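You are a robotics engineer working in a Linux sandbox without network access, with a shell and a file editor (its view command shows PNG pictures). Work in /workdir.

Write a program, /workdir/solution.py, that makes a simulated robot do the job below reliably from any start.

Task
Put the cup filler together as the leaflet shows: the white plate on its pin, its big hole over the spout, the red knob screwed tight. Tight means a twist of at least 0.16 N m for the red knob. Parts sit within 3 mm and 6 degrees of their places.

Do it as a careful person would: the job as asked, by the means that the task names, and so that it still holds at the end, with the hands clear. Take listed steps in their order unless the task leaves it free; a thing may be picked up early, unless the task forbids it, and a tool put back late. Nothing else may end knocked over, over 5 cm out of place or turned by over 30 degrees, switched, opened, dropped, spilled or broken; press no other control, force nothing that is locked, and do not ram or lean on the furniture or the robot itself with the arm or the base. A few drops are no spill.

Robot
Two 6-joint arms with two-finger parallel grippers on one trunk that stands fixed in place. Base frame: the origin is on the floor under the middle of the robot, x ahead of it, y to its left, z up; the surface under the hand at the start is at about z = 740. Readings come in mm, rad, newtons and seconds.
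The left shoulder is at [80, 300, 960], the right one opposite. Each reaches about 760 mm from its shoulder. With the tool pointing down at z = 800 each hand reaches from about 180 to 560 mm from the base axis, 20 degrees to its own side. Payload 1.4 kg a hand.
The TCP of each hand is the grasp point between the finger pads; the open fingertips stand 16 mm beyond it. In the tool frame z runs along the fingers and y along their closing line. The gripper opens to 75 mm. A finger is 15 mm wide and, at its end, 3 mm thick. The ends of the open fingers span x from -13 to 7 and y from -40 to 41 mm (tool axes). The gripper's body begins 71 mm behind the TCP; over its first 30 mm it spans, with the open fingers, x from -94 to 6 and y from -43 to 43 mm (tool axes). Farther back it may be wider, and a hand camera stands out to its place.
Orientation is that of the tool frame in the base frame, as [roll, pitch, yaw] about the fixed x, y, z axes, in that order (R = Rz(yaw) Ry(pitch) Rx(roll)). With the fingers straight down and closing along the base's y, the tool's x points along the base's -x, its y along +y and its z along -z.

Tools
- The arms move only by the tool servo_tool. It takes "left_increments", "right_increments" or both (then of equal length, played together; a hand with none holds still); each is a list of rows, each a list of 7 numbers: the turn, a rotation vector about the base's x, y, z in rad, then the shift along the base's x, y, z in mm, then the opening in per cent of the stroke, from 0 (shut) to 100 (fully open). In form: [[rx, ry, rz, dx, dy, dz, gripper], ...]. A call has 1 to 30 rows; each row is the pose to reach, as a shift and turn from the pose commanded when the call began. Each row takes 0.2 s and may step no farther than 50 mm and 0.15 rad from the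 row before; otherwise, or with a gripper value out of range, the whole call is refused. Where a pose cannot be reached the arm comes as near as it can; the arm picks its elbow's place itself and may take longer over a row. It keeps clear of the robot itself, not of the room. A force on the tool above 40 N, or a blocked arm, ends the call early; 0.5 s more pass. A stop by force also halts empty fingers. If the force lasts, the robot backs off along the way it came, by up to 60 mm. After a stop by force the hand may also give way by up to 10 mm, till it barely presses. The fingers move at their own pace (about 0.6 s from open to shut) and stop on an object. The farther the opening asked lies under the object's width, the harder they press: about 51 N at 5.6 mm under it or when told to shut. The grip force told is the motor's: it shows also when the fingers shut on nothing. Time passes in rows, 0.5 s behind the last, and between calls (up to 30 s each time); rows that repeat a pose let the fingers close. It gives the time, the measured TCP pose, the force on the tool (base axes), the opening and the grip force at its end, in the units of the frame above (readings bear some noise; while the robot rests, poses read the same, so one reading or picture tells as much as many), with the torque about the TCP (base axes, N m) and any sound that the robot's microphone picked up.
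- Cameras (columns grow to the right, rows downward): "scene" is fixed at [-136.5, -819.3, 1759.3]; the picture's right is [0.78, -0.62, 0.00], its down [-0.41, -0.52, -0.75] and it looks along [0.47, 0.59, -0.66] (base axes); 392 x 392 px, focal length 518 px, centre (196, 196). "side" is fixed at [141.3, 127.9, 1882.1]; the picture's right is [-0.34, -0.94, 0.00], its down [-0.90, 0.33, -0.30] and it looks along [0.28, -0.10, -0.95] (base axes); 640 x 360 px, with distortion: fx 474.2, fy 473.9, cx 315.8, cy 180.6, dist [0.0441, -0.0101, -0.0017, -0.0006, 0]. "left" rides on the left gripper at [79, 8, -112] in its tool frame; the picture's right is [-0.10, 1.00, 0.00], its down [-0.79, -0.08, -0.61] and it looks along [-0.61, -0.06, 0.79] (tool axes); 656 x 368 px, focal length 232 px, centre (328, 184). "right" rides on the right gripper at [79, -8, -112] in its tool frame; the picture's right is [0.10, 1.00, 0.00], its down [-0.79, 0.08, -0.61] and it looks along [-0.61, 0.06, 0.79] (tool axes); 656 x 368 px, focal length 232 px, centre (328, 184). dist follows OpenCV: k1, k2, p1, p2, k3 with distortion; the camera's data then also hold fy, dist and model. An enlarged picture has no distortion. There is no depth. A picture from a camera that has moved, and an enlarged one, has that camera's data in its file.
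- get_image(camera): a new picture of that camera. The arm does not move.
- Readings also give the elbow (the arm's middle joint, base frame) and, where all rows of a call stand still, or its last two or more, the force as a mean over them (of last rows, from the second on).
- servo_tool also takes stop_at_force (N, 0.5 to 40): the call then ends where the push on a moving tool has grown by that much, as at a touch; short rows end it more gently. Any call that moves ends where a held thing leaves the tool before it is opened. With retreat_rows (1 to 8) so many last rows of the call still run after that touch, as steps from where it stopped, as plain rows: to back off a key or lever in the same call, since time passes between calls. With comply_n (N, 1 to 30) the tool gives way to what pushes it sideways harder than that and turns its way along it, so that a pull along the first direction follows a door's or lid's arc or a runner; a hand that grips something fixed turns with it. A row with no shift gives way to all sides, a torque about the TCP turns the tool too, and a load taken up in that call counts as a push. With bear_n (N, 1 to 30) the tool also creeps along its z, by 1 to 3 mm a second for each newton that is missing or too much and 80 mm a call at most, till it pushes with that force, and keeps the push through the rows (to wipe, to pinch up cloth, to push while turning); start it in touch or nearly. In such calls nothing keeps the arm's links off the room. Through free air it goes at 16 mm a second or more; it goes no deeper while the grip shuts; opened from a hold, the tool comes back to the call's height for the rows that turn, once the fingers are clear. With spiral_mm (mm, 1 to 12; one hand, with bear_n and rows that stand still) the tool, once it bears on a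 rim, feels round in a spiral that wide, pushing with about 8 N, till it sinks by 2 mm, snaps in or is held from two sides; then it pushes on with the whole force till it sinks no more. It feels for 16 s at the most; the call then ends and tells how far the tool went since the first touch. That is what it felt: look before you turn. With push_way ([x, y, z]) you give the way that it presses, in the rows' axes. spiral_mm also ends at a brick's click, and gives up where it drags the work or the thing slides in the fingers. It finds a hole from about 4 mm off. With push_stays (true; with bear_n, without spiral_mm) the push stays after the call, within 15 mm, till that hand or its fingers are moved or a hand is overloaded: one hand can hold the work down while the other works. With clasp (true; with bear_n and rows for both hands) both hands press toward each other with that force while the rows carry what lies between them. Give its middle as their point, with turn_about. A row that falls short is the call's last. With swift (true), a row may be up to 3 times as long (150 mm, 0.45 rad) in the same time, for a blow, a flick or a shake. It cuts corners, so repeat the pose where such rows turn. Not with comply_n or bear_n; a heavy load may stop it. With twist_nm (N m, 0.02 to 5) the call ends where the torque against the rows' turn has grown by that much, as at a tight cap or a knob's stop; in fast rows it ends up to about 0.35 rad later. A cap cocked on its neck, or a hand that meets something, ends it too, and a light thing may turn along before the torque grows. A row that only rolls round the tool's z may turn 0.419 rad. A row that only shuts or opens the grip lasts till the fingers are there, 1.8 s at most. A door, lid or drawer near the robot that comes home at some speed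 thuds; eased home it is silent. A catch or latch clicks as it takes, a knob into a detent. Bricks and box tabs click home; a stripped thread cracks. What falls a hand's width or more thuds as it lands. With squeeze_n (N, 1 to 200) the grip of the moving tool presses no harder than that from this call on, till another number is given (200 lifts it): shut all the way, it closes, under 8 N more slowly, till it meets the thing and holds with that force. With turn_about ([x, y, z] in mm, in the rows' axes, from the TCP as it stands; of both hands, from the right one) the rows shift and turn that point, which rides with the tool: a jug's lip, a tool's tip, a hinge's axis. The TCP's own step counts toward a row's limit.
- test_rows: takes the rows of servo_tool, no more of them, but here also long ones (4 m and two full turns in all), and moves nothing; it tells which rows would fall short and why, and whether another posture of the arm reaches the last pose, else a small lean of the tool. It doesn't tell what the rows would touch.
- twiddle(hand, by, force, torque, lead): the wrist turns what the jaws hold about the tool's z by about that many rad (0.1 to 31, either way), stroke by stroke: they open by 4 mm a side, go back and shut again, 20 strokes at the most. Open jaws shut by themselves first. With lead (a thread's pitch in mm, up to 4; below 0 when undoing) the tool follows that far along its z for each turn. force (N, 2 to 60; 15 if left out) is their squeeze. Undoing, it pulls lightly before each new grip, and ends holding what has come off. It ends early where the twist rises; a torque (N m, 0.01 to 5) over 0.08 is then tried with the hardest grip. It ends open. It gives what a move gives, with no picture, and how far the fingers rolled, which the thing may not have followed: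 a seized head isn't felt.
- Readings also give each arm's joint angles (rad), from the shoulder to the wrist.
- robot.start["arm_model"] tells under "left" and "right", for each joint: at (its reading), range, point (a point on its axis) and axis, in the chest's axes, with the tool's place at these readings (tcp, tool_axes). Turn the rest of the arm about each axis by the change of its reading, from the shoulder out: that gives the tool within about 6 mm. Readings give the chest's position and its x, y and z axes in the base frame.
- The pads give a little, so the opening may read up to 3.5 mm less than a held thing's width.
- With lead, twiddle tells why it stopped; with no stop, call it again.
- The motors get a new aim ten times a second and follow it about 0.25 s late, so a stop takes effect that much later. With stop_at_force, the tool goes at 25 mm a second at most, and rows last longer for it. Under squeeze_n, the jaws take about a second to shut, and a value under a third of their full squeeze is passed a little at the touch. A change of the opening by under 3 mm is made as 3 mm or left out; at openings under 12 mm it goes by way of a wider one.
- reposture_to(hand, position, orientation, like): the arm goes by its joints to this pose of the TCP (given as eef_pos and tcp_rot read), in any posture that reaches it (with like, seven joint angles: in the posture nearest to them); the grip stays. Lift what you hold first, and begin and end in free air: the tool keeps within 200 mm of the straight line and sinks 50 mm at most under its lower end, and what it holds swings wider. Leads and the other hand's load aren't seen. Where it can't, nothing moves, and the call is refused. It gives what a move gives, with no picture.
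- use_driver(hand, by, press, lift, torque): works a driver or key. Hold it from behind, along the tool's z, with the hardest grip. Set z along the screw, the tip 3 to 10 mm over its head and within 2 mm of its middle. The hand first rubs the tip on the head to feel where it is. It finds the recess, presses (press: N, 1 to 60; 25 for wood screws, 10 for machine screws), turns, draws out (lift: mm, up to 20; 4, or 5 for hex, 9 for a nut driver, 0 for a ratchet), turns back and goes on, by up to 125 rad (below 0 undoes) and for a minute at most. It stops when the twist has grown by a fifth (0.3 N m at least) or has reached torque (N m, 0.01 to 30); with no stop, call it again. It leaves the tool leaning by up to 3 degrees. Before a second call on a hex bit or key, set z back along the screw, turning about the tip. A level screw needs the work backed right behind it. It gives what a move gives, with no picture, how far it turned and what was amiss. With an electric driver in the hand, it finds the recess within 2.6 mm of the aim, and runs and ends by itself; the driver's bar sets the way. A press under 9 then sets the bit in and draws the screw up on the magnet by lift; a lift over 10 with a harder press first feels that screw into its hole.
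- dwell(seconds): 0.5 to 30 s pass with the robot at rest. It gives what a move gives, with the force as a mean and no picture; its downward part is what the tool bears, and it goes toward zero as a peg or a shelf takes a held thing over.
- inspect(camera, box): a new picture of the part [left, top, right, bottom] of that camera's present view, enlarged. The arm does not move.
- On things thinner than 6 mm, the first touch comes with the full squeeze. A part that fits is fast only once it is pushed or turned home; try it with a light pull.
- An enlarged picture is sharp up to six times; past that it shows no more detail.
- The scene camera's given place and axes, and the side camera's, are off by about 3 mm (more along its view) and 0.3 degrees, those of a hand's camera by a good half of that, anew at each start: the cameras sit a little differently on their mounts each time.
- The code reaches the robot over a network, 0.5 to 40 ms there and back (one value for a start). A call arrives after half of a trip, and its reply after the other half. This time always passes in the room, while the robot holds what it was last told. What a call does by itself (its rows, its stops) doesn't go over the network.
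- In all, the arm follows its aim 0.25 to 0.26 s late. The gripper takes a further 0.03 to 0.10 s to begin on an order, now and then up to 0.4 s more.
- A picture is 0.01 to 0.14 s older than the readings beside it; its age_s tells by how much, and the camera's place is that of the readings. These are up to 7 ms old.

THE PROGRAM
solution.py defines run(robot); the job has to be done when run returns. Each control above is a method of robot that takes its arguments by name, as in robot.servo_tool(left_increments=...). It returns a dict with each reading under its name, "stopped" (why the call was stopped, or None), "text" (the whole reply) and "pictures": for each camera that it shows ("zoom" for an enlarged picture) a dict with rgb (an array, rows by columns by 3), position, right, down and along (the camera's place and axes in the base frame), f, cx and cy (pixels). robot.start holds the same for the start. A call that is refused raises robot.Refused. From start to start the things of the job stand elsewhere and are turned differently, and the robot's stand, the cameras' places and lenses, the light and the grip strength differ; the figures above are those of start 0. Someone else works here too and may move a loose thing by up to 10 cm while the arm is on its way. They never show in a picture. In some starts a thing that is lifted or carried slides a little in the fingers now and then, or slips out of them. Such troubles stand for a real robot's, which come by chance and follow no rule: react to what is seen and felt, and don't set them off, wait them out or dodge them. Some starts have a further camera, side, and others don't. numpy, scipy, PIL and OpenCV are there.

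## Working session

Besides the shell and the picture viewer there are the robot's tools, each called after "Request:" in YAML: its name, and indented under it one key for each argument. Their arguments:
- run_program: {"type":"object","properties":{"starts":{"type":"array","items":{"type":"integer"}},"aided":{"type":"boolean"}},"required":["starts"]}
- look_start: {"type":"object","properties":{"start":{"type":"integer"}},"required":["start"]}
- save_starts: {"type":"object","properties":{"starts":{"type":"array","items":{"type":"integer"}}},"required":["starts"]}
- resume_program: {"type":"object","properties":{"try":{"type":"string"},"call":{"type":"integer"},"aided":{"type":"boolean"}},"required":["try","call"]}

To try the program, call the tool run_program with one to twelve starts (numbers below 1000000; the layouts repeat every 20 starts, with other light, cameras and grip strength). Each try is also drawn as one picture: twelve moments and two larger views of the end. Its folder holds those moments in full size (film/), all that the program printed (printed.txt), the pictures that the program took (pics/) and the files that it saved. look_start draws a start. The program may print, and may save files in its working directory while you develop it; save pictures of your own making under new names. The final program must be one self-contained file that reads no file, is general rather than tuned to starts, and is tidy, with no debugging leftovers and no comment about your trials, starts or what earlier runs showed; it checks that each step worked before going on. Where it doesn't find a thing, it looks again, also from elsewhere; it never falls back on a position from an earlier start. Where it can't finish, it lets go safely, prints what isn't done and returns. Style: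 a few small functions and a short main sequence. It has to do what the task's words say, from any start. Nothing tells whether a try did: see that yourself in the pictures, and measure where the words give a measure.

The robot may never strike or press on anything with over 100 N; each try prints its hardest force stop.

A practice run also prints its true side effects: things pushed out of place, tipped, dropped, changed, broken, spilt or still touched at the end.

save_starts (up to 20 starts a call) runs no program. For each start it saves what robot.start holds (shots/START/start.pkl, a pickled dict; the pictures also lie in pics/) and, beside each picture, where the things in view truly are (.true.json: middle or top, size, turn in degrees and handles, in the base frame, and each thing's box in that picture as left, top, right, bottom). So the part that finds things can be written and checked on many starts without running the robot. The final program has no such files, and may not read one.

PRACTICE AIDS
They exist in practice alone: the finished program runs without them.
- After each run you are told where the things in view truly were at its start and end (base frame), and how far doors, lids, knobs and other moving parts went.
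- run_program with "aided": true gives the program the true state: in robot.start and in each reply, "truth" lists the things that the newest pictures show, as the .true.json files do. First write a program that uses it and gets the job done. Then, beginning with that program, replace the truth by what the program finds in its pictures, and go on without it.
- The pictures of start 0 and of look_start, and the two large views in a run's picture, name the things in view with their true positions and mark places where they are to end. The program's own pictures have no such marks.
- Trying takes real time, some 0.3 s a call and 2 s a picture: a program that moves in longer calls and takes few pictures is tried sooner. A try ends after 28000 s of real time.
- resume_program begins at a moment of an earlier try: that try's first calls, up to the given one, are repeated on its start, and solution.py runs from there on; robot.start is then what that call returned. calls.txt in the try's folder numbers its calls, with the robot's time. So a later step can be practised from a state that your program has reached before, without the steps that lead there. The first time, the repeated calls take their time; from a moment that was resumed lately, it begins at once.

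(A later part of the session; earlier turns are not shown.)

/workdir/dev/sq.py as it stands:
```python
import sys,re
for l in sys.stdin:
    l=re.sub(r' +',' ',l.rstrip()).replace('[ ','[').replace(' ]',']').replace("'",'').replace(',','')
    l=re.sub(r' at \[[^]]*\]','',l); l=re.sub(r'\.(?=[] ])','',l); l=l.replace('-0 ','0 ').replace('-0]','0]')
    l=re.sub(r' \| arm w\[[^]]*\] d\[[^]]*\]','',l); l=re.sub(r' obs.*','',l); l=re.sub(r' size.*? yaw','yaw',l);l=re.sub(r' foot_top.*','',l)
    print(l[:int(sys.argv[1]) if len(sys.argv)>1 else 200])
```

```bash
cd /workdir; grep -A1000 -m1 watch runs/014_start1/log.txt | grep -v 'l n3 \|gap 4[0-9]' | sed 's/ by w.* at \[[^]]*\]/ /; s/ slip.*//' | python3 dev/sq.py 150
```

```text
 watch v004 m0.74/183 cams [0.78 0.88] OFF w[0 0.2 -6.1] d[-1.2 1.4 25.4]
 #21 l n4 lag [-0.5 -1.7 0] F[-3.0 2.3 0.1] M[0.02 0.03 0.01] gap 30.8 el 0.91
 watch v005 m0.77/178 cams [0.77 0.88] OFF w[-0.1 0.2 -6.7] d[-0.7 -1.7 16.8]
 watch v006 m0.74/181 cams [0.77 0.88] OFF w[0.1 0.3 -6.5] d[-1 -1.4 15.4]
 watch v007 m0.74/182 cams [0.77 0.88] OFF w[-0.2 -0.1 -6.6] d[-0.6 -1.7 15.6]
 watch v008 m0.77/180 cams [0.77 0.88] OFF w[-0.2 -0.2 -6.8] d[-0.6 -0.8 16.2]
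 watch v009 m0.76/181 cams [0.76 0.88] OFF w[-0.3 -0.2 -6.8] d[-0.5 -0.8 16.5]
 #46 l n6 lag [0.5 -0.1 1.3] F[2.1 -2.2 -1.3] M[0.09 -0.05 0.02] gap 30.8 el 0.95
 watch v010 m0.77/182 cams [0.76 0.89] OFF w[-0.2 0.1 -5.9] d[0 -0.1 7.8]
LOW 7.926733020146571
TRUE [([530.0 40.0 907.0] -74.0 0)]
 #52 l n8 lag [0.1 0 -0.4] F[-0.5 0.3 -2.5] M[-0.03 -0.19 0.05] gap 30.8 el 1.27
 watch v011 m0.73/160 cams [0.77 0.89] OFF w[0 0.2 8.9] d[-0.1 0.1 7.6]
TRUE [([530.0 40.0 907.0] -103.0 0)]
 #58 l n8 lag [0.3 -0.2 0.4] F[-1.1 -0.3 -5.7] M[-0.05 0.08 0.06] gap 30.8 el 1.28
 watch v012 m0.76/186 cams [0.78 0.89] OFF w[0.1 0 -20.7] d[0.2 0.2 7.4]
TRUE [([530.0 40.0 907.0] -133.0 0)]
 #64 l n8 lag [0 0.1 -0.4] F[-2.3 -0.7 -5.1] M[0.04 0.27 0.02] gap 30.8 el 0.99
 watch v013 m0.79/248 cams [0.79 0.86] OFF w[0 0.2 -5.4] d[0.1 -0.1 7.3]
TRUE [([530.0 40.0 906.0] -163.0 0)]
 watch v014 m0.77/199 cams [0.76 0.89] OFF w[-0.1 0.2 -5.6] d[-0.1 -0.2 7.4]
 #77 l n18 lag [0.8 0.6 -0.5] F[-2.5 1.0 0.3] M[-0.03 0.01 0.06] gap 31.4 el 0.94
 watch v015 m0.78/275 cams [0.79 0.87] OFF w[-0.1 0.3 -4.2] d[0 0 7]
TRUE [([530.0 40.0 906.0] 108.0 0)]
 #86 l n18 lag [1.5 -0.2 -0.3] F[-2.1 0.8 0.0] M[0.0 0.1 0.03] gap 31.4 el 0.97
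 #90 l n18 lag [2.2 0 0.3] F[0.7 -1.6 0.0] M[-0.01 0.17 0.04] gap 31.4 el 0.97
 #94 l n18 lag [2 0 -0.4] F[-3.9 0.7 -0.2] M[-0.04 -0.04 0.04] gap 31.4 el 0.99
 #98 l n18 lag [1.3 -0.1 -0.1] F[3.8 -1.5 0.7] M[-0.03 0.06 0.06] gap 31.1 el 0.97
TRUE [([530.0 40.0 905.0] 114.0 0)]
 #103 l n18 lag [1.6 0.1 -0.3] F[-1.4 -0.7 -0.3] M[0.07 0.05 0.06] gap 31.0 el 1.00
 #107 l n18 lag [1.1 -0.5 -0.4] F[-0.3 0.4 -0.4] M[-0.03 0.13 0.0] gap 30.5 el 0.98
 #111 l n18 lag [1.3 -0.9 -0.4] F[-2.7 -0.5 0.5] M[0.04 0.02 0.06] gap 29.3 el 0.98
 watch v016 m0.53/163 cams [0.75 0.88] OFF w[-1 -0.4 -2.6] d[-0.5 -0.4 5.2]
 #119 l n18 lag [0.7 0.6 -0.2] F[2.6 -1.0 1.9] M[0.03 -0.01 0.04] gap 29.2 el 0.98
 watch v017 m0.52/226 cams [0.75 0.85] OFF w[-0.6 1.2 -0.4] d[0.3 -0.9 4.6]
TRUE [([530.0 40.0 904.0] 129.0 0)]
 #128 l n18 lag [1.7 0.1 -0.3] F[-2.2 1.5 1.1] M[-0.02 0.01 0.06] gap 29.3 el 0.99
 #132 l n18 lag [1.5 0.1 -0.5] F[-2.4 1.4 0.1] M[-0.04 -0.02 0.05] gap 29.2 el 0.98
 #136 l n18 lag [1.3 -0.5 0.1] F[-2.0 1.5 0.3] M[-0.02 0.07 0.04] gap 29.2 el 0.98
 #140 l n18 lag [2 1.1 -0.2] F[-2.2 0.0 0.0] M[0.06 -0.05 0.07] gap 29.3 el 0.99
TRUE [([530.0 40.0 902.0] 129.0 0)]
 #145 l n18 lag [1.4 0 -0.3] F[-3.1 0.3 1.3] M[0.02 0.04 0.04] gap 29.3 el 1.01
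 #149 l n18 lag [1.8 1.2 -0.2] F[-1.7 -0.2 0.6] M[0.04 0.15 0.03] gap 29.3 el 1.00
 #153 l n18 lag [0.9 -0.4 -0.8] F[-3.0 1.0 -0.6] M[0.02 0.04 0.07] gap 29.4 el 1.00
 watch v018 m0.54/201 cams [0.73 0.88] OFF w[0 0.7 1.9] d[-1 -0.1 2.7]
 #161 l n18 lag [0 0.1 -0.6] F[-3.3 1.2 0.6] M[0.04 0.1 0.04] gap 29.3 el 0.99
 watch v019 m0.66/247 cams [0.78 0.86] OFF w[0.3 0.3 9.2] d[0.3 -0.1 2.2]
TRUE [([530.0 40.0 901.0] 129.0 0)]
 #170 l n18 lag [0.3 0.7 -0.4] F[-3.4 0.0 0.0] M[0.02 0.1 0.03] gap 29.3 el 1.00
 #174 l n18 lag [0.8 -0.4 -0.4] F[-3.8 2.5 -0.1] M[0.05 0.0 0.05] gap 29.3 el 1.00
 #178 l n18 lag [0.2 0.4 -0.4] F[-3.1 1.3 0.1] M[-0.03 -0.11 0.06] gap 29.3 el 0.98
SNAP k19 178
 #182 l n18 lag [1 0.1 -0.2] F[-2.8 0.6 -0.2] M[0.01 0.08 0.06] gap 29.3 el 1.01
TRUE [([530.0 40.0 900.0] 130.0 0)]
 #187 l n18 lag [1.3 0.2 -0.1] F[-4.0 0.8 -0.5] M[-0.02 -0.09 0.05] gap 29.3 el 0.98
TRUE [([530.0 40.0 900.0] 39.0 0)]
 #192 l n18 lag [1 0.7 -0.4] F[-2.5 0.3 0.6] M[0.02 0.0 0.11] gap 29.3 el 1.02
TRUE [([530.0 40.0 899.0] -51.0 0)]
SNAP k22 193
 #197 l n18 lag [0.6 -0.2 -0.6] F[-3.6 1.4 0.2] M[0.06 -0.1 0.17] gap 31.4 el 0.99
TRUE [([530.0 40.0 899.0] -74.0 0)]
 watch v020 m0.61/164 cams [0.74 0.88] OFF w[1.3 0.4 5.4] d[-0.9 0.2 0.4]
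 #206 l n18 lag [-0.2 1.2 -0.2] F[-6.7 1.7 1.1] M[0.03 -0.18 0.2] gap 31.4 el 0.99
 watch v021 m0.68/252 cams [0.76 0.85] OFF w[0 0.3 -1.3] d[0.1 -0.1 0.1]
TRUE [([530.0 40.0 899.0] -74.0 0)]
 #215 l n18 lag [3.1 -2.7 -0.2] F[-2.3 0.1 -0.6] M[0.03 -0.05 0.18] gap 31.3 el 1.01
TRUE [([530.0 40.0 899.0] -74.0 0)]
 #220 l n18 lag [-1.3 2.7 -0.3] F[-5.2 2.2 0.3] M[0.05 -0.04 0.15] gap 31.3 el 0.99
TRUE [([530.0 40.0 899.0] -74.0 0)]
 #225 l n18 lag [3.6 -2.6 1.6] F[-2.2 -0.1 -0.2] M[0.03 -0.02 0.13] gap 31.2 el 0.99
TRUE [([530.0 40.0 899.0] -74.0 0)]
```

```bash
cd /workdir && ls && wc -l src/*.py dev/*.py && cat src/a_geometry.py src/b_shapes.py src/c_models.py
```

```text
build.py
dev
pics
runs
shots
solution.py
src
start0
tab.py
    76 src/a_geometry.py
   113 src/b_shapes.py
    88 src/c_models.py
   279 src/d_vision.py
   159 src/e_arm.py
    69 src/f_scene.py
   171 src/g_cell.py
   161 src/h_job.py
    39 dev/base.py
    14 dev/cal_fix.py
    26 dev/cal_parts.py
    37 dev/calib.py
     4 dev/ed.py
    17 dev/frames.py
    84 dev/hooks.py
    38 dev/kin.py
    22 dev/lg.py
    25 dev/lib.py
    42 dev/models0.py
    41 dev/models1.py
    12 dev/mont.py
    26 dev/pnp.py
    76 dev/recal.py
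    12 dev/recal2.py
    15 dev/recal3.py
     6 dev/rs.py
     6 dev/sq.py
    23 dev/t1.py
    19 dev/t10.py
     5 dev/t11.py
    15 dev/t12.py
     8 dev/t13.py
    24 dev/t2.py
    21 dev/t3.py
    23 dev/t4.py
    21 dev/t5.py
     7 dev/t6.py
     9 dev/t7.py
    15 dev/t8.py
     6 dev/t9.py
   129 dev/vis0.py
    33 dev/x1.py
    15 dev/x2.py
    29 dev/x3.py
    29 dev/x4.py
  2089 total
"""Assemble the cup filler: spout, plate, wheel, four cups, knob, bridge, hopper.

The arms' readings are too coarse for the fits, so every move is steered by the hand
cameras: solid models of the machine and its parts are fitted to the edges in the pictures.
Lengths are in mm, angles in rad, poses are 4 x 4 matrices in the base frame.
"""
import cv2
import numpy as np
from numpy.linalg import inv, norm
from scipy.spatial.transform import Rotation

DEG = np.pi / 180
UP = np.array([0.0, 0.0, 1.0])


class Trouble(Exception):
    """A step did not work out."""


# ---------------------------------------------------------------- poses

def turn(vector):
    return cv2.Rodrigues(np.asarray(vector, float))[0]


def turn_of(R):
    return Rotation.from_matrix(R[:3, :3]).as_rotvec()


def pose(R=np.eye(3), p=(0, 0, 0)):
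    T = np.eye(4)
    T[:3, :3], T[:3, 3] = R, p
    return T


def at(x=0, y=0, z=0, yaw=0):
    return pose(turn([0, 0, yaw]), (x, y, z))


def apply(T, P):
    return np.asarray(P, float) @ T[:3, :3].T + T[:3, 3]


def unit(v):
    return v / np.maximum(norm(v, axis=-1, keepdims=True), 1e-9)


def nudged(T, twist, pivot=None):
    """T turned by twist[:3] about the pivot (its own origin if none) and shifted by twist[3:]."""
    pivot = T[:3, 3] if pivot is None else pivot
    R = turn(twist[:3])
    return pose(R, pivot - R @ pivot + twist[3:]) @ T


def twist_between(A, B):
    """The twist that nudges pose A to pose B."""
    return np.r_[turn_of(B[:3, :3] @ A[:3, :3].T), B[:3, 3] - A[:3, 3]]


def yaw_of(T):
    return np.arctan2(T[1, 0] - T[0, 1], T[0, 0] + T[1, 1])


def tilt_of(T):
    return np.arccos(np.clip(T[2, 2], -1, 1))


def wrap(angle, period=2 * np.pi):
    return (angle + period / 2) % period - period / 2


def tool(p, heading, lean):
    """A tool pose with a level closing line, whose fingers lean from straight down toward the heading."""
    return pose(turn([0, 0, heading]) @ turn([0, -lean, 0]) @ np.diag([-1.0, 1, -1]), p)


# ---------------------------------------------------------------- solid models

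def solid(z0, z1, r0, r1=None, x=0, y=0, hx=0, hy=0, lobes=0, hole=0, rims='bt'):
    """An upright cone, or a box of half sizes hx, hy grown by the radius. rims: which outlines show."""
    return dict(z0=z0, z1=z1, r0=r0, r1=r0 if r1 is None else r1, x=x, y=y, hx=hx, hy=hy,
                lobes=lobes, hole=hole, rims=rims)


def has_corners(s):
    return s['hx'] > 0 and s['r1'] == 0


def rim_points(s, angle, level, corner=None):
    """Points of a solid's lower (level 0) or upper (level 1) outline."""
    corner = np.sign(np.c_[np.cos(angle), np.sin(angle)]) if corner is None else corner
    r = s['r%d' % level] + s['lobes'] * np.cos(8 * angle)
    return np.c_[s['x'] + corner[:, 0] * s['hx'] + r * np.cos(angle),
                 s['y'] + corner[:, 1] * s['hy'] + r * np.sin(angle),
                 np.full(len(angle), s['z%d' % level], float)]


def rim_samples(s, level, step):
    """Evenly spread points of that outline, with their tangents."""
    P, D = [], []
    if not s['hx']:
        n = 4 * int(np.clip(s['r0'] * np.pi / 2 / step, 3, 22))
        angle = (np.arange(n) + 0.5) * 2 * np.pi / n
        P.append(rim_points(s, angle, level))
        D.append(unit(rim_points(s, angle + 1e-4, level) - P[0]))
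    for k, (nx, ny) in enumerate([(1, 0), (0, 1), (-1, 0), (0, -1)]):
        half = s['hy'] if nx else s['hx']
        if half:
            n = int(np.clip(2 * half / step, 3, 36))
            t = (2 * np.arange(n) + 1) / n - 1
            P.append(rim_points(s, np.full(n, k * np.pi / 2), level, np.c_[nx + t * ny, ny + t * nx]))
            D.append(np.tile([-ny, nx, 0.0], (n, 1)))
    return np.vstack(P), np.vstack(D)


class Shape:
    """A union of solids less its holes; tells which edges a camera can see."""

    def __init__(self, solids, step=3.0):
        self.solids, self.step = solids, step
        self.table = {k: np.array([s[k] for s in solids], np.float32) for k in solids[0] if k != 'rims'}
        self.height = float(self.table['z1'].max())
        P, D, upper = [], [], []
        for s in solids:
            found = [rim_samples(s, level, step) + (level,) for level in (0, 1) if 'bt'[level] in s['rims']]
            if has_corners(s) and s['rims']:
                found.append(self.uprights(s, (np.arange(4) + 0.5) * np.pi / 2) + (0,))
            for p, d, level in found:
                P.append(p), D.append(d), upper.append(np.full(len(p), level == 1))
        P, D, upper = np.vstack(P), np.vstack(D), np.concatenate(upper)
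        real = self.is_crease(P, D)
        self.P, self.D = P[real], D[real]
        self.tops = P[real & upper], D[real & upper]
        self.bounds = np.array([P.min(0) - 1.5, P.max(0) + 1.5])

    def is_crease(self, P, D):
        a = unit(np.cross(D, np.where(np.abs(D[:, 2:]) < 0.5, UP, [1.0, 0, 0])))
        b = np.cross(D, a)
        inside = sum(self.distance(P + 0.5 * (a * np.cos(t) + b * np.sin(t))) < 0
                     for t in (np.arange(16) + 0.5) * np.pi / 8)
        return inside % 8 != 0

    def uprights(self, s, angle):
        low, high = rim_points(s, angle, 0), rim_points(s, angle, 1)
        n = int(np.clip((s['z1'] - s['z0']) / self.step * 1.3, 1, 30))
        t = (np.arange(n)[:, None] + 0.5) / n
        return (low[:, None] + (high - low)[:, None] * t).reshape(-1, 3), np.repeat(unit(high - low), n, 0)

    def edges(self, eye):
        """The creases, and the sides of the round solids as seen from the eye."""
        P, D = [self.P], [self.D]
        angle = np.arange(97) * np.pi / 48 + 0.01
        for s in self.solids:
            if not (s['hole'] or has_corners(s) or s['z1'] - s['z0'] < 2.5):
                low = rim_points(s, angle, 0)
                out = np.cross(rim_points(s, angle + 1e-4, 0) - low, rim_points(s, angle, 1) - low)
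                facing = ((eye - low) * out).sum(1)
                k = np.nonzero(facing[:-1] * facing[1:] < 0)[0]
                p, d = self.uprights(s, angle[k] + np.pi / 48 * facing[k] / (facing[k] - facing[k + 1]))
                P.append(p), D.append(d)
        return np.vstack(P), np.vstack(D)

    def distance(self, P):
        """Rough signed distance of points from the surface."""
        t, P = self.table, P.astype(np.float32)
        dx, dy, z = P[:, :1] - t['x'], P[:, 1:2] - t['y'], P[:, 2:]
        qx, qy = np.abs(dx) - t['hx'], np.abs(dy) - t['hy']
        r = t['r0'] + (t['r1'] - t['r0']) * np.clip((z - t['z0']) / (t['z1'] - t['z0']), 0, 1)
        if t['lobes'].any():
            r = r + t['lobes'] * np.cos(8 * np.arctan2(dy, dx))
        d = np.hypot(np.maximum(qx, 0), np.maximum(qy, 0)) + np.minimum(np.maximum(qx, qy), 0) - r
        d = np.maximum(d, np.maximum(t['z0'] - z, z - t['z1']) - t['hole'])
        hole = t['hole'] > 0
        body = d[:, ~hole].min(1)
        return np.maximum(body, -d[:, hole].min(1)) if hole.any() else body

    def hides(self, P, eye, margin=-0.12):
        """Whether the shape, grown by the margin, stands between each point and the eye."""
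        way = unit(eye - P) + 1e-9
        walls = (self.bounds[:, None] - P) / way
        t = np.maximum(walls.min(0).max(1), 0.8 + 3 * max(margin, 0))
        end = np.minimum(walls.max(0).min(1), norm(eye - P, axis=1))
        hidden, live = np.zeros(len(P), bool), np.nonzero(t < end)[0]
        while len(live):
            d = self.distance(P[live] + way[live] * t[live, None]) - margin
            hidden[live[d < 0]] = True
            t[live] += np.maximum(0.9 * d, np.minimum(0.7 + 0.04 * t[live], 2.5))
            live = live[(d >= 0) & (t[live] < end[live])]
        return hidden
# The machine's frame: origin on the table under the shaft, x from the spout's ring to the posts.
ARM = 48.0
QUARTERS = [(1, 0), (0, 1), (0, -1), (-1, 0)]
MACHINE = Shape(
    [solid(0, 6.5, 0, x=-4.6, hx=79.5, hy=117.6),
     solid(6.5, 102, 3, x=22.8, hx=35.8, hy=46.9, rims=''),
     solid(102, 103.7, 3, 2.2, x=22.8, hx=35.8, hy=46.9, rims='t'),
     solid(102, 105, 0, x=22.8, hx=34, hy=45, rims=''),
     solid(105, 145.4, 0, hx=6, hy=6),
     solid(145.4, 148.8, 1.6, 0, hx=4.4, hy=4.4, rims='t'),
     solid(148.8, 160.8, 3.9, rims=''),
     solid(160.8, 161.8, 3.9, 2.95, rims='t'),
     solid(105, 109.1, 2.95, x=20, y=-24),
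     solid(109.1, 110.7, 2.95, 1.5, x=20, y=-24, rims='t'),
     solid(59, 66, 24, x=-ARM),
     solid(59, 66, 17.1, x=-ARM, hole=1),
     solid(59, 66, 0, x=-19, hx=8, hy=8, rims='')]
    + [s for y in (-100, 100) for s in (solid(6.5, 138.9, 7.95, x=ARM, y=y, rims='t'),
                                        solid(138.9, 161, 5, x=ARM, y=y, rims=''),
                                        solid(161, 164.9, 5, 3, x=ARM, y=y, rims='t'))], 4)
SPOUT = Shape([solid(0, 1.5, 14.4, 15.9, rims=''), solid(1.5, 20.3, 15.9, rims='b'), solid(20.3, 31.9, 21.1, 25, rims='b'),
               solid(31.9, 57, 25, rims='t'), solid(31.9, 57, 21.8, hole=1, rims='t'),
               solid(20.3, 31.9, 13, 21.8, hole=1, rims=''), solid(0, 20.3, 13, hole=1, rims='b')])
PLATE = Shape([solid(0, 6, 76), solid(6, 22, 16), solid(0, 22, 9.3, hole=1),
               solid(0, 6, 17.9, x=-ARM, hole=1), solid(0, 6, 3.5, x=20, y=-24, hole=1)])
WHEEL = Shape([solid(0, 6, 76), solid(6, 21.2, 15, rims='b'), solid(21.2, 21.9, 15, 14.4, rims='t'),
               solid(0, 21.9, 0, hx=6.3, hy=6.3, hole=1)]
              + [solid(0, 6, 20.2, x=ARM * x, y=ARM * y, hole=1) for x, y in QUARTERS])
CUP = Shape([solid(0, 1.6, 17.6, 19.2, rims=''), solid(1.6, 21, 19.2, rims='b'), solid(21, 37, 22.7),
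             solid(0, 37, 15.8, hole=1)])
KNOB = Shape([solid(0, 0.85, 14.4, 15.3, lobes=0.62, rims=''), solid(0.85, 18.8, 15.3, lobes=0.62),
              solid(18.8, 20, 15.3, 14.2, lobes=0.62, rims='t'), solid(0, 20, 4.05, hole=1)], 2.5)
BRIDGE = Shape([solid(14.1, 24, 28), solid(14.1, 24, 11, hy=100), solid(14.1, 24, 21.1, hole=1)]
               + [s for y in (-100, 100) for s in (solid(0, 14.1, 11, y=y, rims='b'), solid(0, 24, 5.5, y=y, hole=1))])
HOPPER = Shape([solid(0, 1.5, 18.5, 20, rims=''), solid(1.5, 12, 20, rims='b'), solid(12, 17.5, 26.2),
                solid(17.5, 62, 21.7, 48.4, rims=''), solid(62, 92, 48.4), solid(62, 92, 45.2, hole=1, rims='t'),
                solid(17.5, 62, 18.7, 45.2, hole=1, rims='')])
TABLE = 740.0

# A finger in the tool frame: z, x of its front edge, thickness. Its back edge lies at x = 7.5.
FINGER = np.array([(15, -3, 3), (8, -10, 5), (0, -18, 7.5), (-10, -28, 10.5), (-20, -38, 14), (-35, -56, 20), (-55, -95, 29)])
PINCH = np.array([2.0, 0, 10])


def gripper(gap):
    """Corner points, in the tool frame, of the two fingers, the slide and the motor."""
    fingers = [[(x, side * (gap / 2 + y), z) for z, front, thick in FINGER
                for x, y in ((7.5, 0), (7.5, thick), (front / 2, thick), (front, 0), (front, min(thick, 5)))]
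               for side in (1, -1)]
    slide = [(x, y, z) for x in (6, -44, -94) for y in (-45, 0, 45) for z in (-57, -85)]
    motor = [(30 * np.cos(a) - 43, 30 * np.sin(a), z) for a in np.arange(8) * np.pi / 4 for z in (-85, -140, -190)]
    return [np.array(points, float) for points in (*fingers, slide, motor)]


def gripper_skin(gap):
    """Points spread over the gripper and its camera, in the tool frame."""
    z = np.r_[15:-20:-3.5, -20:-56:-7]
    front, thick = (np.interp(-z, -FINGER[:, 0], FINGER[:, k]) for k in (1, 2))
    skin = [np.c_[7.5 + (front - 7.5) * t, side * (gap / 2 + out * thick * min(1, 2.3 - 2 * t)), z]
            for t in np.linspace(0, 1, 6) for out in (0, 1) for side in (1, -1)]
    skin += [np.mgrid[-94:7:11, -45:46:10, -85:-56:28].reshape(3, -1).T, gripper(gap)[3],
             np.mgrid[70:101:15, -20:21:10, -135:-104:15].reshape(3, -1).T, np.mgrid[0:70:10, 0:1, -118:-117].reshape(3, -1).T]
    return np.vstack(skin)


class Kind:
    """A kind of part. period: the turn after which it looks the same (0: any). colour: a test on r, g, b
    relative to the table's. The fingers pinch it over this width at this spot (ahead, aside, up).
    gates: the heights over its seat at which it meets a guide."""

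    def __init__(self, name, shape, count, period, colour, width, spot, gates):
        self.name, self.shape, self.count, self.period, self.colour = name, shape, count, period * DEG, colour
        self.width, self.spot, self.gates = width, np.array(spot, float), gates
        self.size = norm(shape.P[:, :2], axis=1).max()


def grey(r, g, b):
    return (b > 1.06 * r) & (b < 1.7 * r) & (g > 0.35)


KINDS = SPOUT_KIND, PLATE_KIND, WHEEL_KIND, CUP_KIND, KNOB_KIND, BRIDGE_KIND, HOPPER_KIND = (
    Kind('spout', SPOUT, 1, 0, lambda r, g, b: (r > 1.2 * g) & (g > 1.35 * b), 50, (0, 0, 44), [20.3]),
    Kind('plate', PLATE, 1, 360, grey, 32, (0, 0, 16), [56.8, 43.8, 5.7]),
    Kind('wheel', WHEEL, 1, 90, grey, 30, (0, 0, 16), [34.8, 21.8]),
    Kind('cup', CUP, 4, 0, lambda r, g, b: (b > 2 * r) & (b > 1.4 * g), 45.4, (0, 0, 30), [21]),
    Kind('knob', KNOB, 1, 45, lambda r, g, b: (r > 1.6 * g) & (g < 1.35 * b), 30, (0, 0, 11.5), [12.9]),
    Kind('bridge', BRIDGE, 1, 180, lambda r, g, b: (r < 0.62) & (b < 0.8) & (b < 1.8 * r), 56, (0, 0, 20), [26]),
    Kind('hopper', HOPPER, 1, 0, grey, 6.5, (11, 45.3, 80), [12]))
```

```bash
cd /workdir && cat src/d_vision.py src/e_arm.py
```

```text
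# ---------------------------------------------------------------- fitting models to pictures

def doubt(tilt, yaw, xy, z):
    return np.array([tilt * DEG, tilt * DEG, yaw * DEG, xy, xy, z])


class Posed:
    """Something whose pose T is fitted. doubt: how far its pivot may be from where the anchor pose has it.
    After a fit, seen counts the edge points that were looked for and match is the share that was found."""

    def __init__(self, T, doubt=None, pivot=(0, 0, 0)):
        self.T, self.doubt, self.lever = T, doubt, at(*pivot)
        self.anchor = self.carrier = None
        self.match = self.seen = 0

    @property
    def pivot(self):
        return (self.T @ self.lever)[:3, 3]


class Body(Posed):
    def __init__(self, shape, T, doubt=None):
        super().__init__(T, doubt, (0, 0, shape.height / 2))
        self.shape = shape


class Shot(Posed):
    """Pictures from one place of a camera."""

    def __init__(self, views, T, doubt=None, pivot=(0, 0, 0)):
        super().__init__(T, doubt, pivot)
        self.views = views


class View:
    """One picture. Pixel coordinates count from the middle of the first pixel."""

    def __init__(self, picture):
        self.rgb, self.f = picture['rgb'], picture['f']
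        self.centre = np.array([picture['cx'], picture['cy']]) - 0.5
        u, _, w = np.linalg.svd(np.c_[picture['right'], picture['down'], picture['along']])
        self.told = pose(u @ w, picture['position'])
        self.size = np.array(self.rgb.shape[1::-1])
        self.smooth = cv2.GaussianBlur(self.rgb.astype(np.float32), (0, 0), 0.7)
        self.free = np.zeros(self.rgb.shape[:2], bool)
        self.free[4:-4, 4:-4] = True
        self.fields = {}

    def cover_gripper(self, T, gap, margin=2.0):
        """Ignore what a gripper at pose T, in the camera's frame, may hide of the thing that it holds."""
        mask, pieces, sideways = np.zeros(self.free.shape, np.uint8), gripper(gap), T[:3, 1] @ unit(T[:3, 3])
        if abs(sideways) > 0.5:
            del pieces[int(sideways < 0)]
        for Q in (apply(T, piece) for piece in pieces):
            Q = Q[Q[:, 2] > 25]
            if len(Q) > 2:
                outline = [cv2.convexHull(np.round(self.pixels(Q)).astype(np.int32))]
                cv2.fillPoly(mask, outline, 1)
                cv2.polylines(mask, outline, True, 1, int(2 * margin * self.f / Q[:, 2].max()) + 3)
        self.free &= mask == 0
        return self

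    def pixels(self, Q):
        """Where points given in the camera's frame appear."""
        return Q[..., :2] / np.maximum(Q[..., 2:], 1) * self.f + self.centre

    def index(self, uv):
        return (np.clip(uv[..., 1] + 0.5, 0, self.size[1] - 1).astype(int),
                np.clip(uv[..., 0] + 0.5, 0, self.size[0] - 1).astype(int))

    def field(self, reach):
        """For 12 directions, how clearly an edge of that direction passes within reach of each pixel."""
        if reach not in self.fields:
            gx, gy = (cv2.Sobel(self.smooth, -1, *d, scale=1 / 8) for d in ((1, 0), (0, 1)))
            xx, xy, yy = (gx * gx).mean(2), (gx * gy).mean(2), (gy * gy).mean(2)
            strength, angle = np.sqrt(xx + yy), 0.5 * np.arctan2(2 * xy, xx - yy)
            strength = np.clip((strength - 1.2) / 6, 0, 1) * strength / (cv2.dilate(strength, np.ones((3, 3))) + 1e-3)
            kernel = cv2.getStructuringElement(cv2.MORPH_ELLIPSE, (2 * (reach // 2) + 1,) * 2)
            F = np.array([cv2.GaussianBlur(cv2.dilate(strength * np.exp(-(wrap(angle - k * np.pi / 12, np.pi) / 0.3) ** 2),
                                                      kernel), (0, 0), 0.4 * reach) for k in range(12)])
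            self.fields[reach] = F - 0.7 * F.mean(0)
        return self.fields[reach]

    def support(self, poses, P, D, reach):
        """How well the edge points agree with the picture for each of many poses in the camera's frame."""
        scores, field = [], self.field(reach)
        for T in np.array_split(poses.astype(np.float32), len(poses) // 2000 + 1):
            R = T[:, :3, :3].transpose(0, 2, 1)
            Q = P.astype(np.float32) @ R + T[:, None, :3, 3]
            uv = self.pixels(Q)
            along = self.pixels(Q + 0.5 * D.astype(np.float32) @ R) - uv
            way = np.round(np.arctan2(along[..., 0], -along[..., 1]) * 12 / np.pi).astype(int) % 12
            row, col = self.index(uv)
            free = self.free[row, col]
            scores.append((field[way, row, col] * free).sum(1) / np.maximum(free.sum(1), 0.6 * len(P)))
        return np.concatenate(scores)

    def steps_across(self, uv, normal, reach):
        """Offsets and strengths of the three clearest steps in colour along each normal."""
        s = np.arange(-reach - 1.5, reach + 1.6, 0.5)
        line = uv[:, None] + normal[:, None] * s[:, None]
        along = (normal[:, ::-1] * [1, -1])[:, None]
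        colour = sum(cv2.remap(self.smooth, (line + k * along).astype(np.float32), None, cv2.INTER_LINEAR,
                               borderMode=cv2.BORDER_REPLICATE) for k in (-1.6, -0.5, 0.5, 1.6)) / 4
        slope = norm(colour[:, 2:] - colour[:, :-2], axis=2) / np.sqrt(3)
        slope = cv2.GaussianBlur(slope, (3, 1), 0)
        a, b, c = slope[:, :-2], slope[:, 1:-1], slope[:, 2:]
        peak = np.where((b > a) & (b >= c) & (b > 2.5), b, 0)
        offset = s[2:-2] + 0.25 * (a - c) / np.minimum(a - 2 * b + c, -1e-6)
        best = np.argsort(-peak, axis=1)[:, :3]
        return np.take_along_axis(offset, best, 1), np.take_along_axis(peak, best, 1)


def visible_edges(body, view, camera, others=()):
    """The body's edge points and tangents, in its own frame, that the view should show."""
    eye = apply(inv(body.T), camera[:3, 3])
    P, D = body.shape.edges(eye)
    Q = apply(inv(camera) @ body.T, P)
    ok = (Q[:, 2] > 20) & view.free[view.index(view.pixels(Q))] & (np.abs((unit(eye - P) * D).sum(1)) < 0.97)
    ok[ok] = ~body.shape.hides(P[ok], eye)
    for other in others:
        if other is not body:
            back = inv(other.T)
            ok[ok] = ~other.shape.hides(apply(back @ body.T, P[ok]), apply(back, camera[:3, 3]), 0.3)
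    return P[ok], D[ok]


class Track:
    """The edge points of one body in one view, with the steps in the picture that they may belong to."""

    def __init__(self, body, shot, view, others):
        self.body, self.shot, self.view = body, shot, view
        self.P, self.D = visible_edges(body, view, shot.T, others)

    def search(self, reach):
        T = inv(self.shot.T) @ self.body.T
        self.origin = self.view.pixels(apply(T, self.P))
        along = unit(self.view.pixels(apply(T, self.P + 0.05 * self.D)) - self.origin)
        self.normal = along[:, ::-1] * [-1, 1]
        self.offset, self.peak = self.view.steps_across(self.origin, self.normal, reach + 1)

    def misfit(self, reach):
        """Each point's distance from its step, its weight, its place, and the distance's gradient in space."""
        X = apply(self.body.T, self.P)
        Q = apply(inv(self.shot.T), X)
        gap = self.offset - ((self.view.pixels(Q) - self.origin) * self.normal).sum(1)[:, None]
        best = np.where(self.peak > 0, (gap / reach) ** 2 - 0.15 * np.log1p(self.peak), 1e9).argmin(1)[:, None]
        gap, peak = np.take_along_axis(gap, best, 1)[:, 0], np.take_along_axis(self.peak, best, 1)[:, 0]
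        weight = np.minimum(peak / 8, 1) * np.maximum(0, 1 - (gap / reach) ** 2) ** 2
        slope = np.c_[self.normal, -(self.normal * Q[:, :2]).sum(1) / Q[:, 2]] * self.view.f / Q[:, 2:]
        return gap, weight, X, slope @ self.shot.T[:3, :3].T


def refine(shots, bodies, others=(), reaches=(6, 4, 2.5, 1.6), held=()):
    """Move the cameras and bodies that are in doubt, and not held still, until the bodies' edges lie on the
    pictures' edges. A body with a carrier also moves along with that camera."""
    free = [t for t in shots + bodies if t.doubt is not None and t not in held]
    slot = {t: slice(6 * i, 6 * i + 6) for i, t in enumerate(free)}
    anchors = {t: t.T if t.anchor is None else t.anchor for t in free}
    for stage, reach in enumerate(reaches):
        if stage in (0, 3):
            tracks = [Track(b, s, v, [*bodies, *others]) for s in shots for v in s.views for b in bodies]
            tracks = [t for t in tracks if len(t.P)]
        for track in tracks:
            track.search(reach)
        for _ in range(3 if free else 0):
            H, g = np.zeros((6 * len(free),) * 2), np.zeros(6 * len(free))
            for t, k in slot.items():
                H[k, k] += np.diag(t.doubt ** -2.0)
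                g[k] += twist_between(t.T @ t.lever, anchors[t] @ t.lever) / t.doubt ** 2
            for track in tracks:
                gap, weight, X, slope = track.misfit(reach)
                J, weight = np.zeros((len(gap), len(g))), weight / (0.6 * reach) ** 2
                for t, sign in ((track.body, 1), (track.body.carrier, 1), (track.shot, -1)):
                    if t in slot:
                        J[:, slot[t]] += sign * np.c_[np.cross(X - t.pivot, slope), slope]
                H += J.T @ (J * weight[:, None])
                g += J.T @ (weight * gap)
            step = np.linalg.solve(H, g)
            moves = {t: nudged(np.eye(4), step[k], t.pivot) for t, k in slot.items()}
            for t in free:
                carried = moves.get(t.carrier, np.eye(4))
                t.T, anchors[t] = carried @ moves[t] @ t.T, carried @ anchors[t]
    weights = [track.misfit(1.6)[1] for track in tracks]
    for t in shots + bodies:
        own = [w for w, track in zip(weights, tracks) if t in (track.body, track.shot)]
        t.seen = sum(map(len, own))
        t.match = sum(w.sum() for w in own) / max(t.seen, 1)


def scatter(T, doubt, pivot, count):
    """Poses spread at random round T."""
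    twists = RANDOM.normal(size=(count, 6)) * doubt
    twists[0] = 0
    moves = np.tile(np.eye(4), (count, 1, 1))
    moves[:, :3, :3] = Rotation.from_rotvec(twists[:, :3]).as_matrix()
    moves[:, :3, 3] = pivot - moves[:, :3, :3] @ pivot + twists[:, 3:]
    return moves @ T


RANDOM = np.random.default_rng(0)


def thinned(P, D, count):
    k = np.linspace(0, len(P) - 1, min(count, len(P))).astype(int)
    return P[k], D[k]


def best_of(thing, starts, shot, bodies, others, reaches=(8, 6, 4, 2.5, 1.6)):
    """Refine the pose of a shot or body alone from several starts and keep the one that matches best."""
    anchor, results = thing.anchor, []
    thing.anchor = thing.T if anchor is None else anchor
    for T in starts:
        thing.T = T
        refine([shot], bodies, others, reaches, held=[t for t in [shot] + bodies if t is not thing])
        results.append((thing.match, thing.seen, thing.T))
    thing.match, thing.seen, thing.T = max(results, key=lambda r: r[0] * r[1] / (r[1] + 30))
    thing.anchor = anchor
    return thing.match


def likeliest(view, poses, P, D, reach, keep, bonus=0):
    """Indices of the best supported poses (in the camera's frame) that differ visibly from each other."""
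    order = np.argsort(-view.support(poses, P, D, reach) - bonus)[:200]
    uv = view.pixels(P[::4] @ poses[order, :3, :3].transpose(0, 2, 1) + poses[order, None, :3, 3])
    chosen = []
    for i in range(len(order)):
        if len(chosen) < keep and all(norm(uv[i] - uv[j], axis=1).mean() > reach for j in chosen):
            chosen.append(i)
    return order[chosen]


def outline(shot, bodies, others):
    """Some of the bodies' edge points and tangents that the shot should show, in the base frame."""
    edges = [(b.T, *visible_edges(b, shot.views[0], shot.T, [*bodies, *others])) for b in bodies]
    return thinned(np.vstack([apply(T, P) for T, P, _ in edges]), np.vstack([D @ T[:3, :3].T for T, _, D in edges]), 150)


def locate_camera(shot, bodies, others=(), count=12000):
    """Search the whole of the shot's doubt for the camera pose that shows the bodies as they are."""
    P, D = outline(shot, bodies, others)
    shot.match = 0.0
    if len(P) >= 60:
        cameras = scatter(shot.T, shot.doubt, shot.pivot, count)
        best_of(shot, cameras[likeliest(shot.views[0], inv(cameras), P, D, 6, 3)], shot, bodies, others)
    return shot.match


def locate_body(shot, body, others=(), count=6000, along=np.zeros(3)):
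    """Search the whole of the body's doubt, and some way along a line, for the pose in which the shot shows it."""
    view = shot.views[0]
    P, D = thinned(*visible_edges(body, view, shot.T, others), 140)
    body.match = 0.0
    if len(P) >= 20:
        poses = scatter(body.T, body.doubt, body.pivot, count)
        poses[:, :3, 3] += RANDOM.normal(size=(count, 1)) * along
        best_of(body, poses[likeliest(view, inv(shot.T) @ poses, P, D, 6, 4)], shot, [body], others)
    return body.match



def place_hand(own, across, part, bodies, others):
    """Find where a camera and the part that it carries stand, by its own view of the bodies and another of the part."""
    part.carrier, camera, carried, results = own, own.T, part.T, []
    for spread in (0, 1, 2.5):
        own.T, part.T, moves = camera, carried, np.eye(4)[None]
        P, D = outline(own, bodies, [part])
        if spread and len(P) > 20:
            moves, seen = scatter(moves[0], own.doubt * spread, own.pivot, 20000), outline(across, [part], bodies)
            bonus = 0.5 * across.views[0].support(inv(across.T) @ moves, *seen, 4) if len(seen[0]) > 10 else 0
            moves = moves[likeliest(own.views[0], inv(moves @ camera), P, D, 8, 3, bonus)]
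        for move in moves:
            own.T, part.T = move @ camera, move @ carried
            refine([own, across], bodies + [part], others, (9, 6, 4, 2.5), held=bodies + [across])
            results.append((own.match + part.match, own.T, part.T))
        if max(r[0] for r in results) > 1.35:
            break
    _, own.T, part.T = max(results, key=lambda r: r[0])
    part.carrier = None
# ---------------------------------------------------------------- the arms

STROKE = 75.0
LEVER = np.array([200.0, 200, 200, 1, 1, 1])


class Chain:
    """An arm's joints as the robot describes them."""

    def __init__(self, model, chest):
        self.joints = [i for i, axis in enumerate(model['axis']) if norm(axis) > 0.5]
        self.rest, self.limits, self.axes, self.points = (
            np.array(model[k], float)[self.joints] for k in ('at', 'range', 'axis', 'point'))
        self.axes, self.chest = unit(self.axes), chest
        self.tcp = pose(Rotation.from_matrix(np.transpose(model['tool_axes'])).as_matrix(), model['tcp'])
        self.shoulder = apply(chest, self.points[0])

    def forward(self, q):
        """The tool's pose, and its twist for each joint."""
        T, axes, points = self.chest, [], []
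        for axis, point, angle in zip(self.axes, self.points, q - self.rest):
            axes.append(T[:3, :3] @ axis), points.append(apply(T, point))
            R = turn(axis * angle)
            T = T @ pose(R, point - R @ point)
        T = T @ self.tcp
        return T, np.c_[axes, np.cross(axes, T[:3, 3] - points)].T

    def solve(self, goal, q):
        """Joint angles near q for the goal, and by how much they miss it."""
        for _ in range(25):
            T, J = self.forward(q)
            miss, J = twist_between(T, goal) * LEVER, J * LEVER[:, None]
            if norm(miss) < 0.02:
                break
            step = np.linalg.solve(J.T @ J + 25 * np.eye(6), J.T @ miss)
            q = q + step * min(1, 0.4 / np.abs(step).max())
        return q, norm(miss)


class Arm:
    """One arm. It learns from sightings how its true pose T differs from its readings, and moves by true poses."""

    PRIOR = np.r_[[4 * DEG] * 6, doubt(0.5, 0.5, 30, 15), doubt(1, 1, 4, 4)]
    NOISE = doubt(0.5, 0.5, 2.5, 2.5)

    def __init__(self, robot, hand):
        start = robot.start
        self.robot, self.hand, self.side = robot, hand, 1 if hand == 'left' else -1
        self.chain = Chain(start['arm_model'][hand], pose(np.transpose(start['chest axes']), start['chest position']))
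        self.errors, self.spread, self.sightings = np.zeros(18), np.diag(self.PRIOR ** 2), []
        self.leftover, self.opening = (np.zeros(6), np.zeros(3)), STROKE
        self.take(start)
        self.mount = inv(self.read) @ View(start['pictures'][hand]).told

    def take(self, reply):
        value = {k[len(self.hand) + 1:]: v for k, v in reply.items() if k.startswith(self.hand + '_')}
        self.read = pose(Rotation.from_euler('xyz', value['tcp_rot']).as_matrix(), value['eef_pos'])
        self.q = self.chain.solve(self.read, np.array(value['joint angles'])[self.chain.joints])[0]
        self.gap, self.force, self.torque = value['finger_gap'], value['wrist_force'], value['wrist_torque']
        self.reply, modelled = reply, self.model(self.q)[0]
        self.T = nudged(modelled, self.unmodelled(modelled))

    def mounts(self):
        return nudged(np.eye(4), self.errors[6:12], self.chain.shoulder), nudged(np.eye(4), self.errors[12:])

    def model(self, q):
        """The true pose at these readings, and its twist for each of the errors."""
        base, tip = self.mounts()
        T, J = self.chain.forward(q + self.errors[:6])
        T, by_base = base @ T @ tip, np.eye(6)
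        by_base[3:, :3] = np.cross(np.eye(3), T[:3, 3] - self.chain.shoulder).T
        return T, np.c_[J, by_base, np.kron(np.eye(2), T[:3, :3])]

    def unmodelled(self, T):
        """What the model missed at the last sighting, fading with the distance from there."""
        twist, where = self.leftover
        return twist * np.exp(-(norm(T[:3, 3] - where) / 200) ** 4)

    def sighted(self, T, learn=False):
        """Take note that the tool truly stands at T."""
        if learn:
            self.sightings = [s for s in self.sightings if norm(s[0] - self.q) > 0.2] + [(self.q, T)]
            for _ in range(3):
                H, g = np.diag(self.PRIOR ** -2), -self.errors / self.PRIOR ** 2
                for q, seen in self.sightings:
                    modelled, J = self.model(q)
                    H += (J.T / self.NOISE ** 2) @ J
                    g += (J.T / self.NOISE ** 2) @ twist_between(modelled, seen)
                self.spread = inv(H)
                self.errors += self.spread @ g
        self.T, self.leftover = T, (twist_between(self.model(self.q)[0], T), T[:3, 3])

    def doubt(self):
        J = self.model(self.q)[1]
        return np.sqrt(np.diag(J @ self.spread @ J.T) + (1.5 * self.NOISE) ** 2)

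    def joints_for(self, T, q=None):
        """The joint readings at which the tool truly stands at T, and by how much they miss it."""
        base, tip = self.mounts()
        goal = inv(base) @ nudged(T, -self.unmodelled(T)) @ inv(tip)
        q, miss = self.chain.solve(goal, (self.q if q is None else q) + self.errors[:6])
        return q - self.errors[:6], miss

    def room(self, T):
        """How far, in rad, the joints stay from their limits and the elbow from straight at T."""
        q, miss = self.joints_for(T, self.chain.rest)
        limits = self.chain.limits
        return -1.0 if miss > 1 else min((q - limits[:, 0]).min(), (limits[:, 1] - q).min(), q[2] - 0.5)

    def play(self, twists, **options):
        rows = [[*map(float, twist), 100 * self.opening / STROKE] for twist in twists]
        self.take(self.robot.servo_tool(**{self.hand + '_increments': rows}, **options))
        return self.reply['stopped']

    def move(self, *poses, pace=35.0, rest=2, **options):
        """Go through these poses by pace mm a row; the other arm makes way if need be. Returns why it stopped, if so."""
        path, q = [self.read], self.q
        for T in poses:
            q, last = self.joints_for(T, q)[0], path[-1]
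            way = twist_between(last, self.chain.forward(q)[0])
            n = int(max(norm(way[3:]) / pace, norm(way[:3]) / 0.11) + 1)
            path += [nudged(last, way * k / n) for k in range(1, n + 1)]
        for _ in range(20):
            rows, path = path[1:29], path[28:]
            stopped = self.play([twist_between(self.read, T) for T in rows + rows[-1:] * rest], **options)
            if 'other arm' in self.reply['text']:
                self.mate.play([np.array([0, 0, 0, -10, -20 * self.side, 5]) * k for k in (1, 2, 2, 2)])
                path = rows + path[1:]
                nearest = int(np.argmin([norm(twist_between(self.read, T) * LEVER) for T in path]))
                path = [self.read, *path[nearest:]]
            if stopped or len(path) < 2:
                return stopped

    def grip(self, opening, **options):
        self.opening = float(np.clip(opening, 0, STROKE))
        self.play([np.zeros(6)] * 3, **options)

    def view(self, picture):
        return View(picture).cover_gripper(inv(self.mount), self.gap)

    def shot(self):
        """The camera's whole picture."""
        picture = self.robot.get_image(camera=self.hand)['pictures'][self.hand]
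        self.wide = self.view(picture)
        return Shot([self.wide], self.T @ self.mount, self.doubt(), inv(self.mount)[:3, 3])

    def closeup(self, camera, point, radius):
        """An enlarged picture round a point, for the camera's true pose."""
        Q, size = apply(inv(camera), point), self.wide.size
        half = size / size[1] * np.clip(self.wide.f * radius / max(Q[2], 50), size[1] / 10, size[1] / 2.5)
        middle = np.clip(self.wide.pixels(Q), half, size - half)
        box = [int(v) for v in np.r_[middle - half, middle + half]]
        return self.view(self.robot.inspect(camera=self.hand, box=box)['pictures']['zoom'])

    def aimed(self, eye, target):
        """The tool pose that puts the camera at the eye, with the target clear of the fingers."""
        way = np.subtract(target, eye)
        T = tool(eye, np.arctan2(way[1], way[0]), np.arctan2(norm(way[:2]), -way[2]) - 18 * DEG)
        return T @ at(*-self.mount[:3, 3])
```

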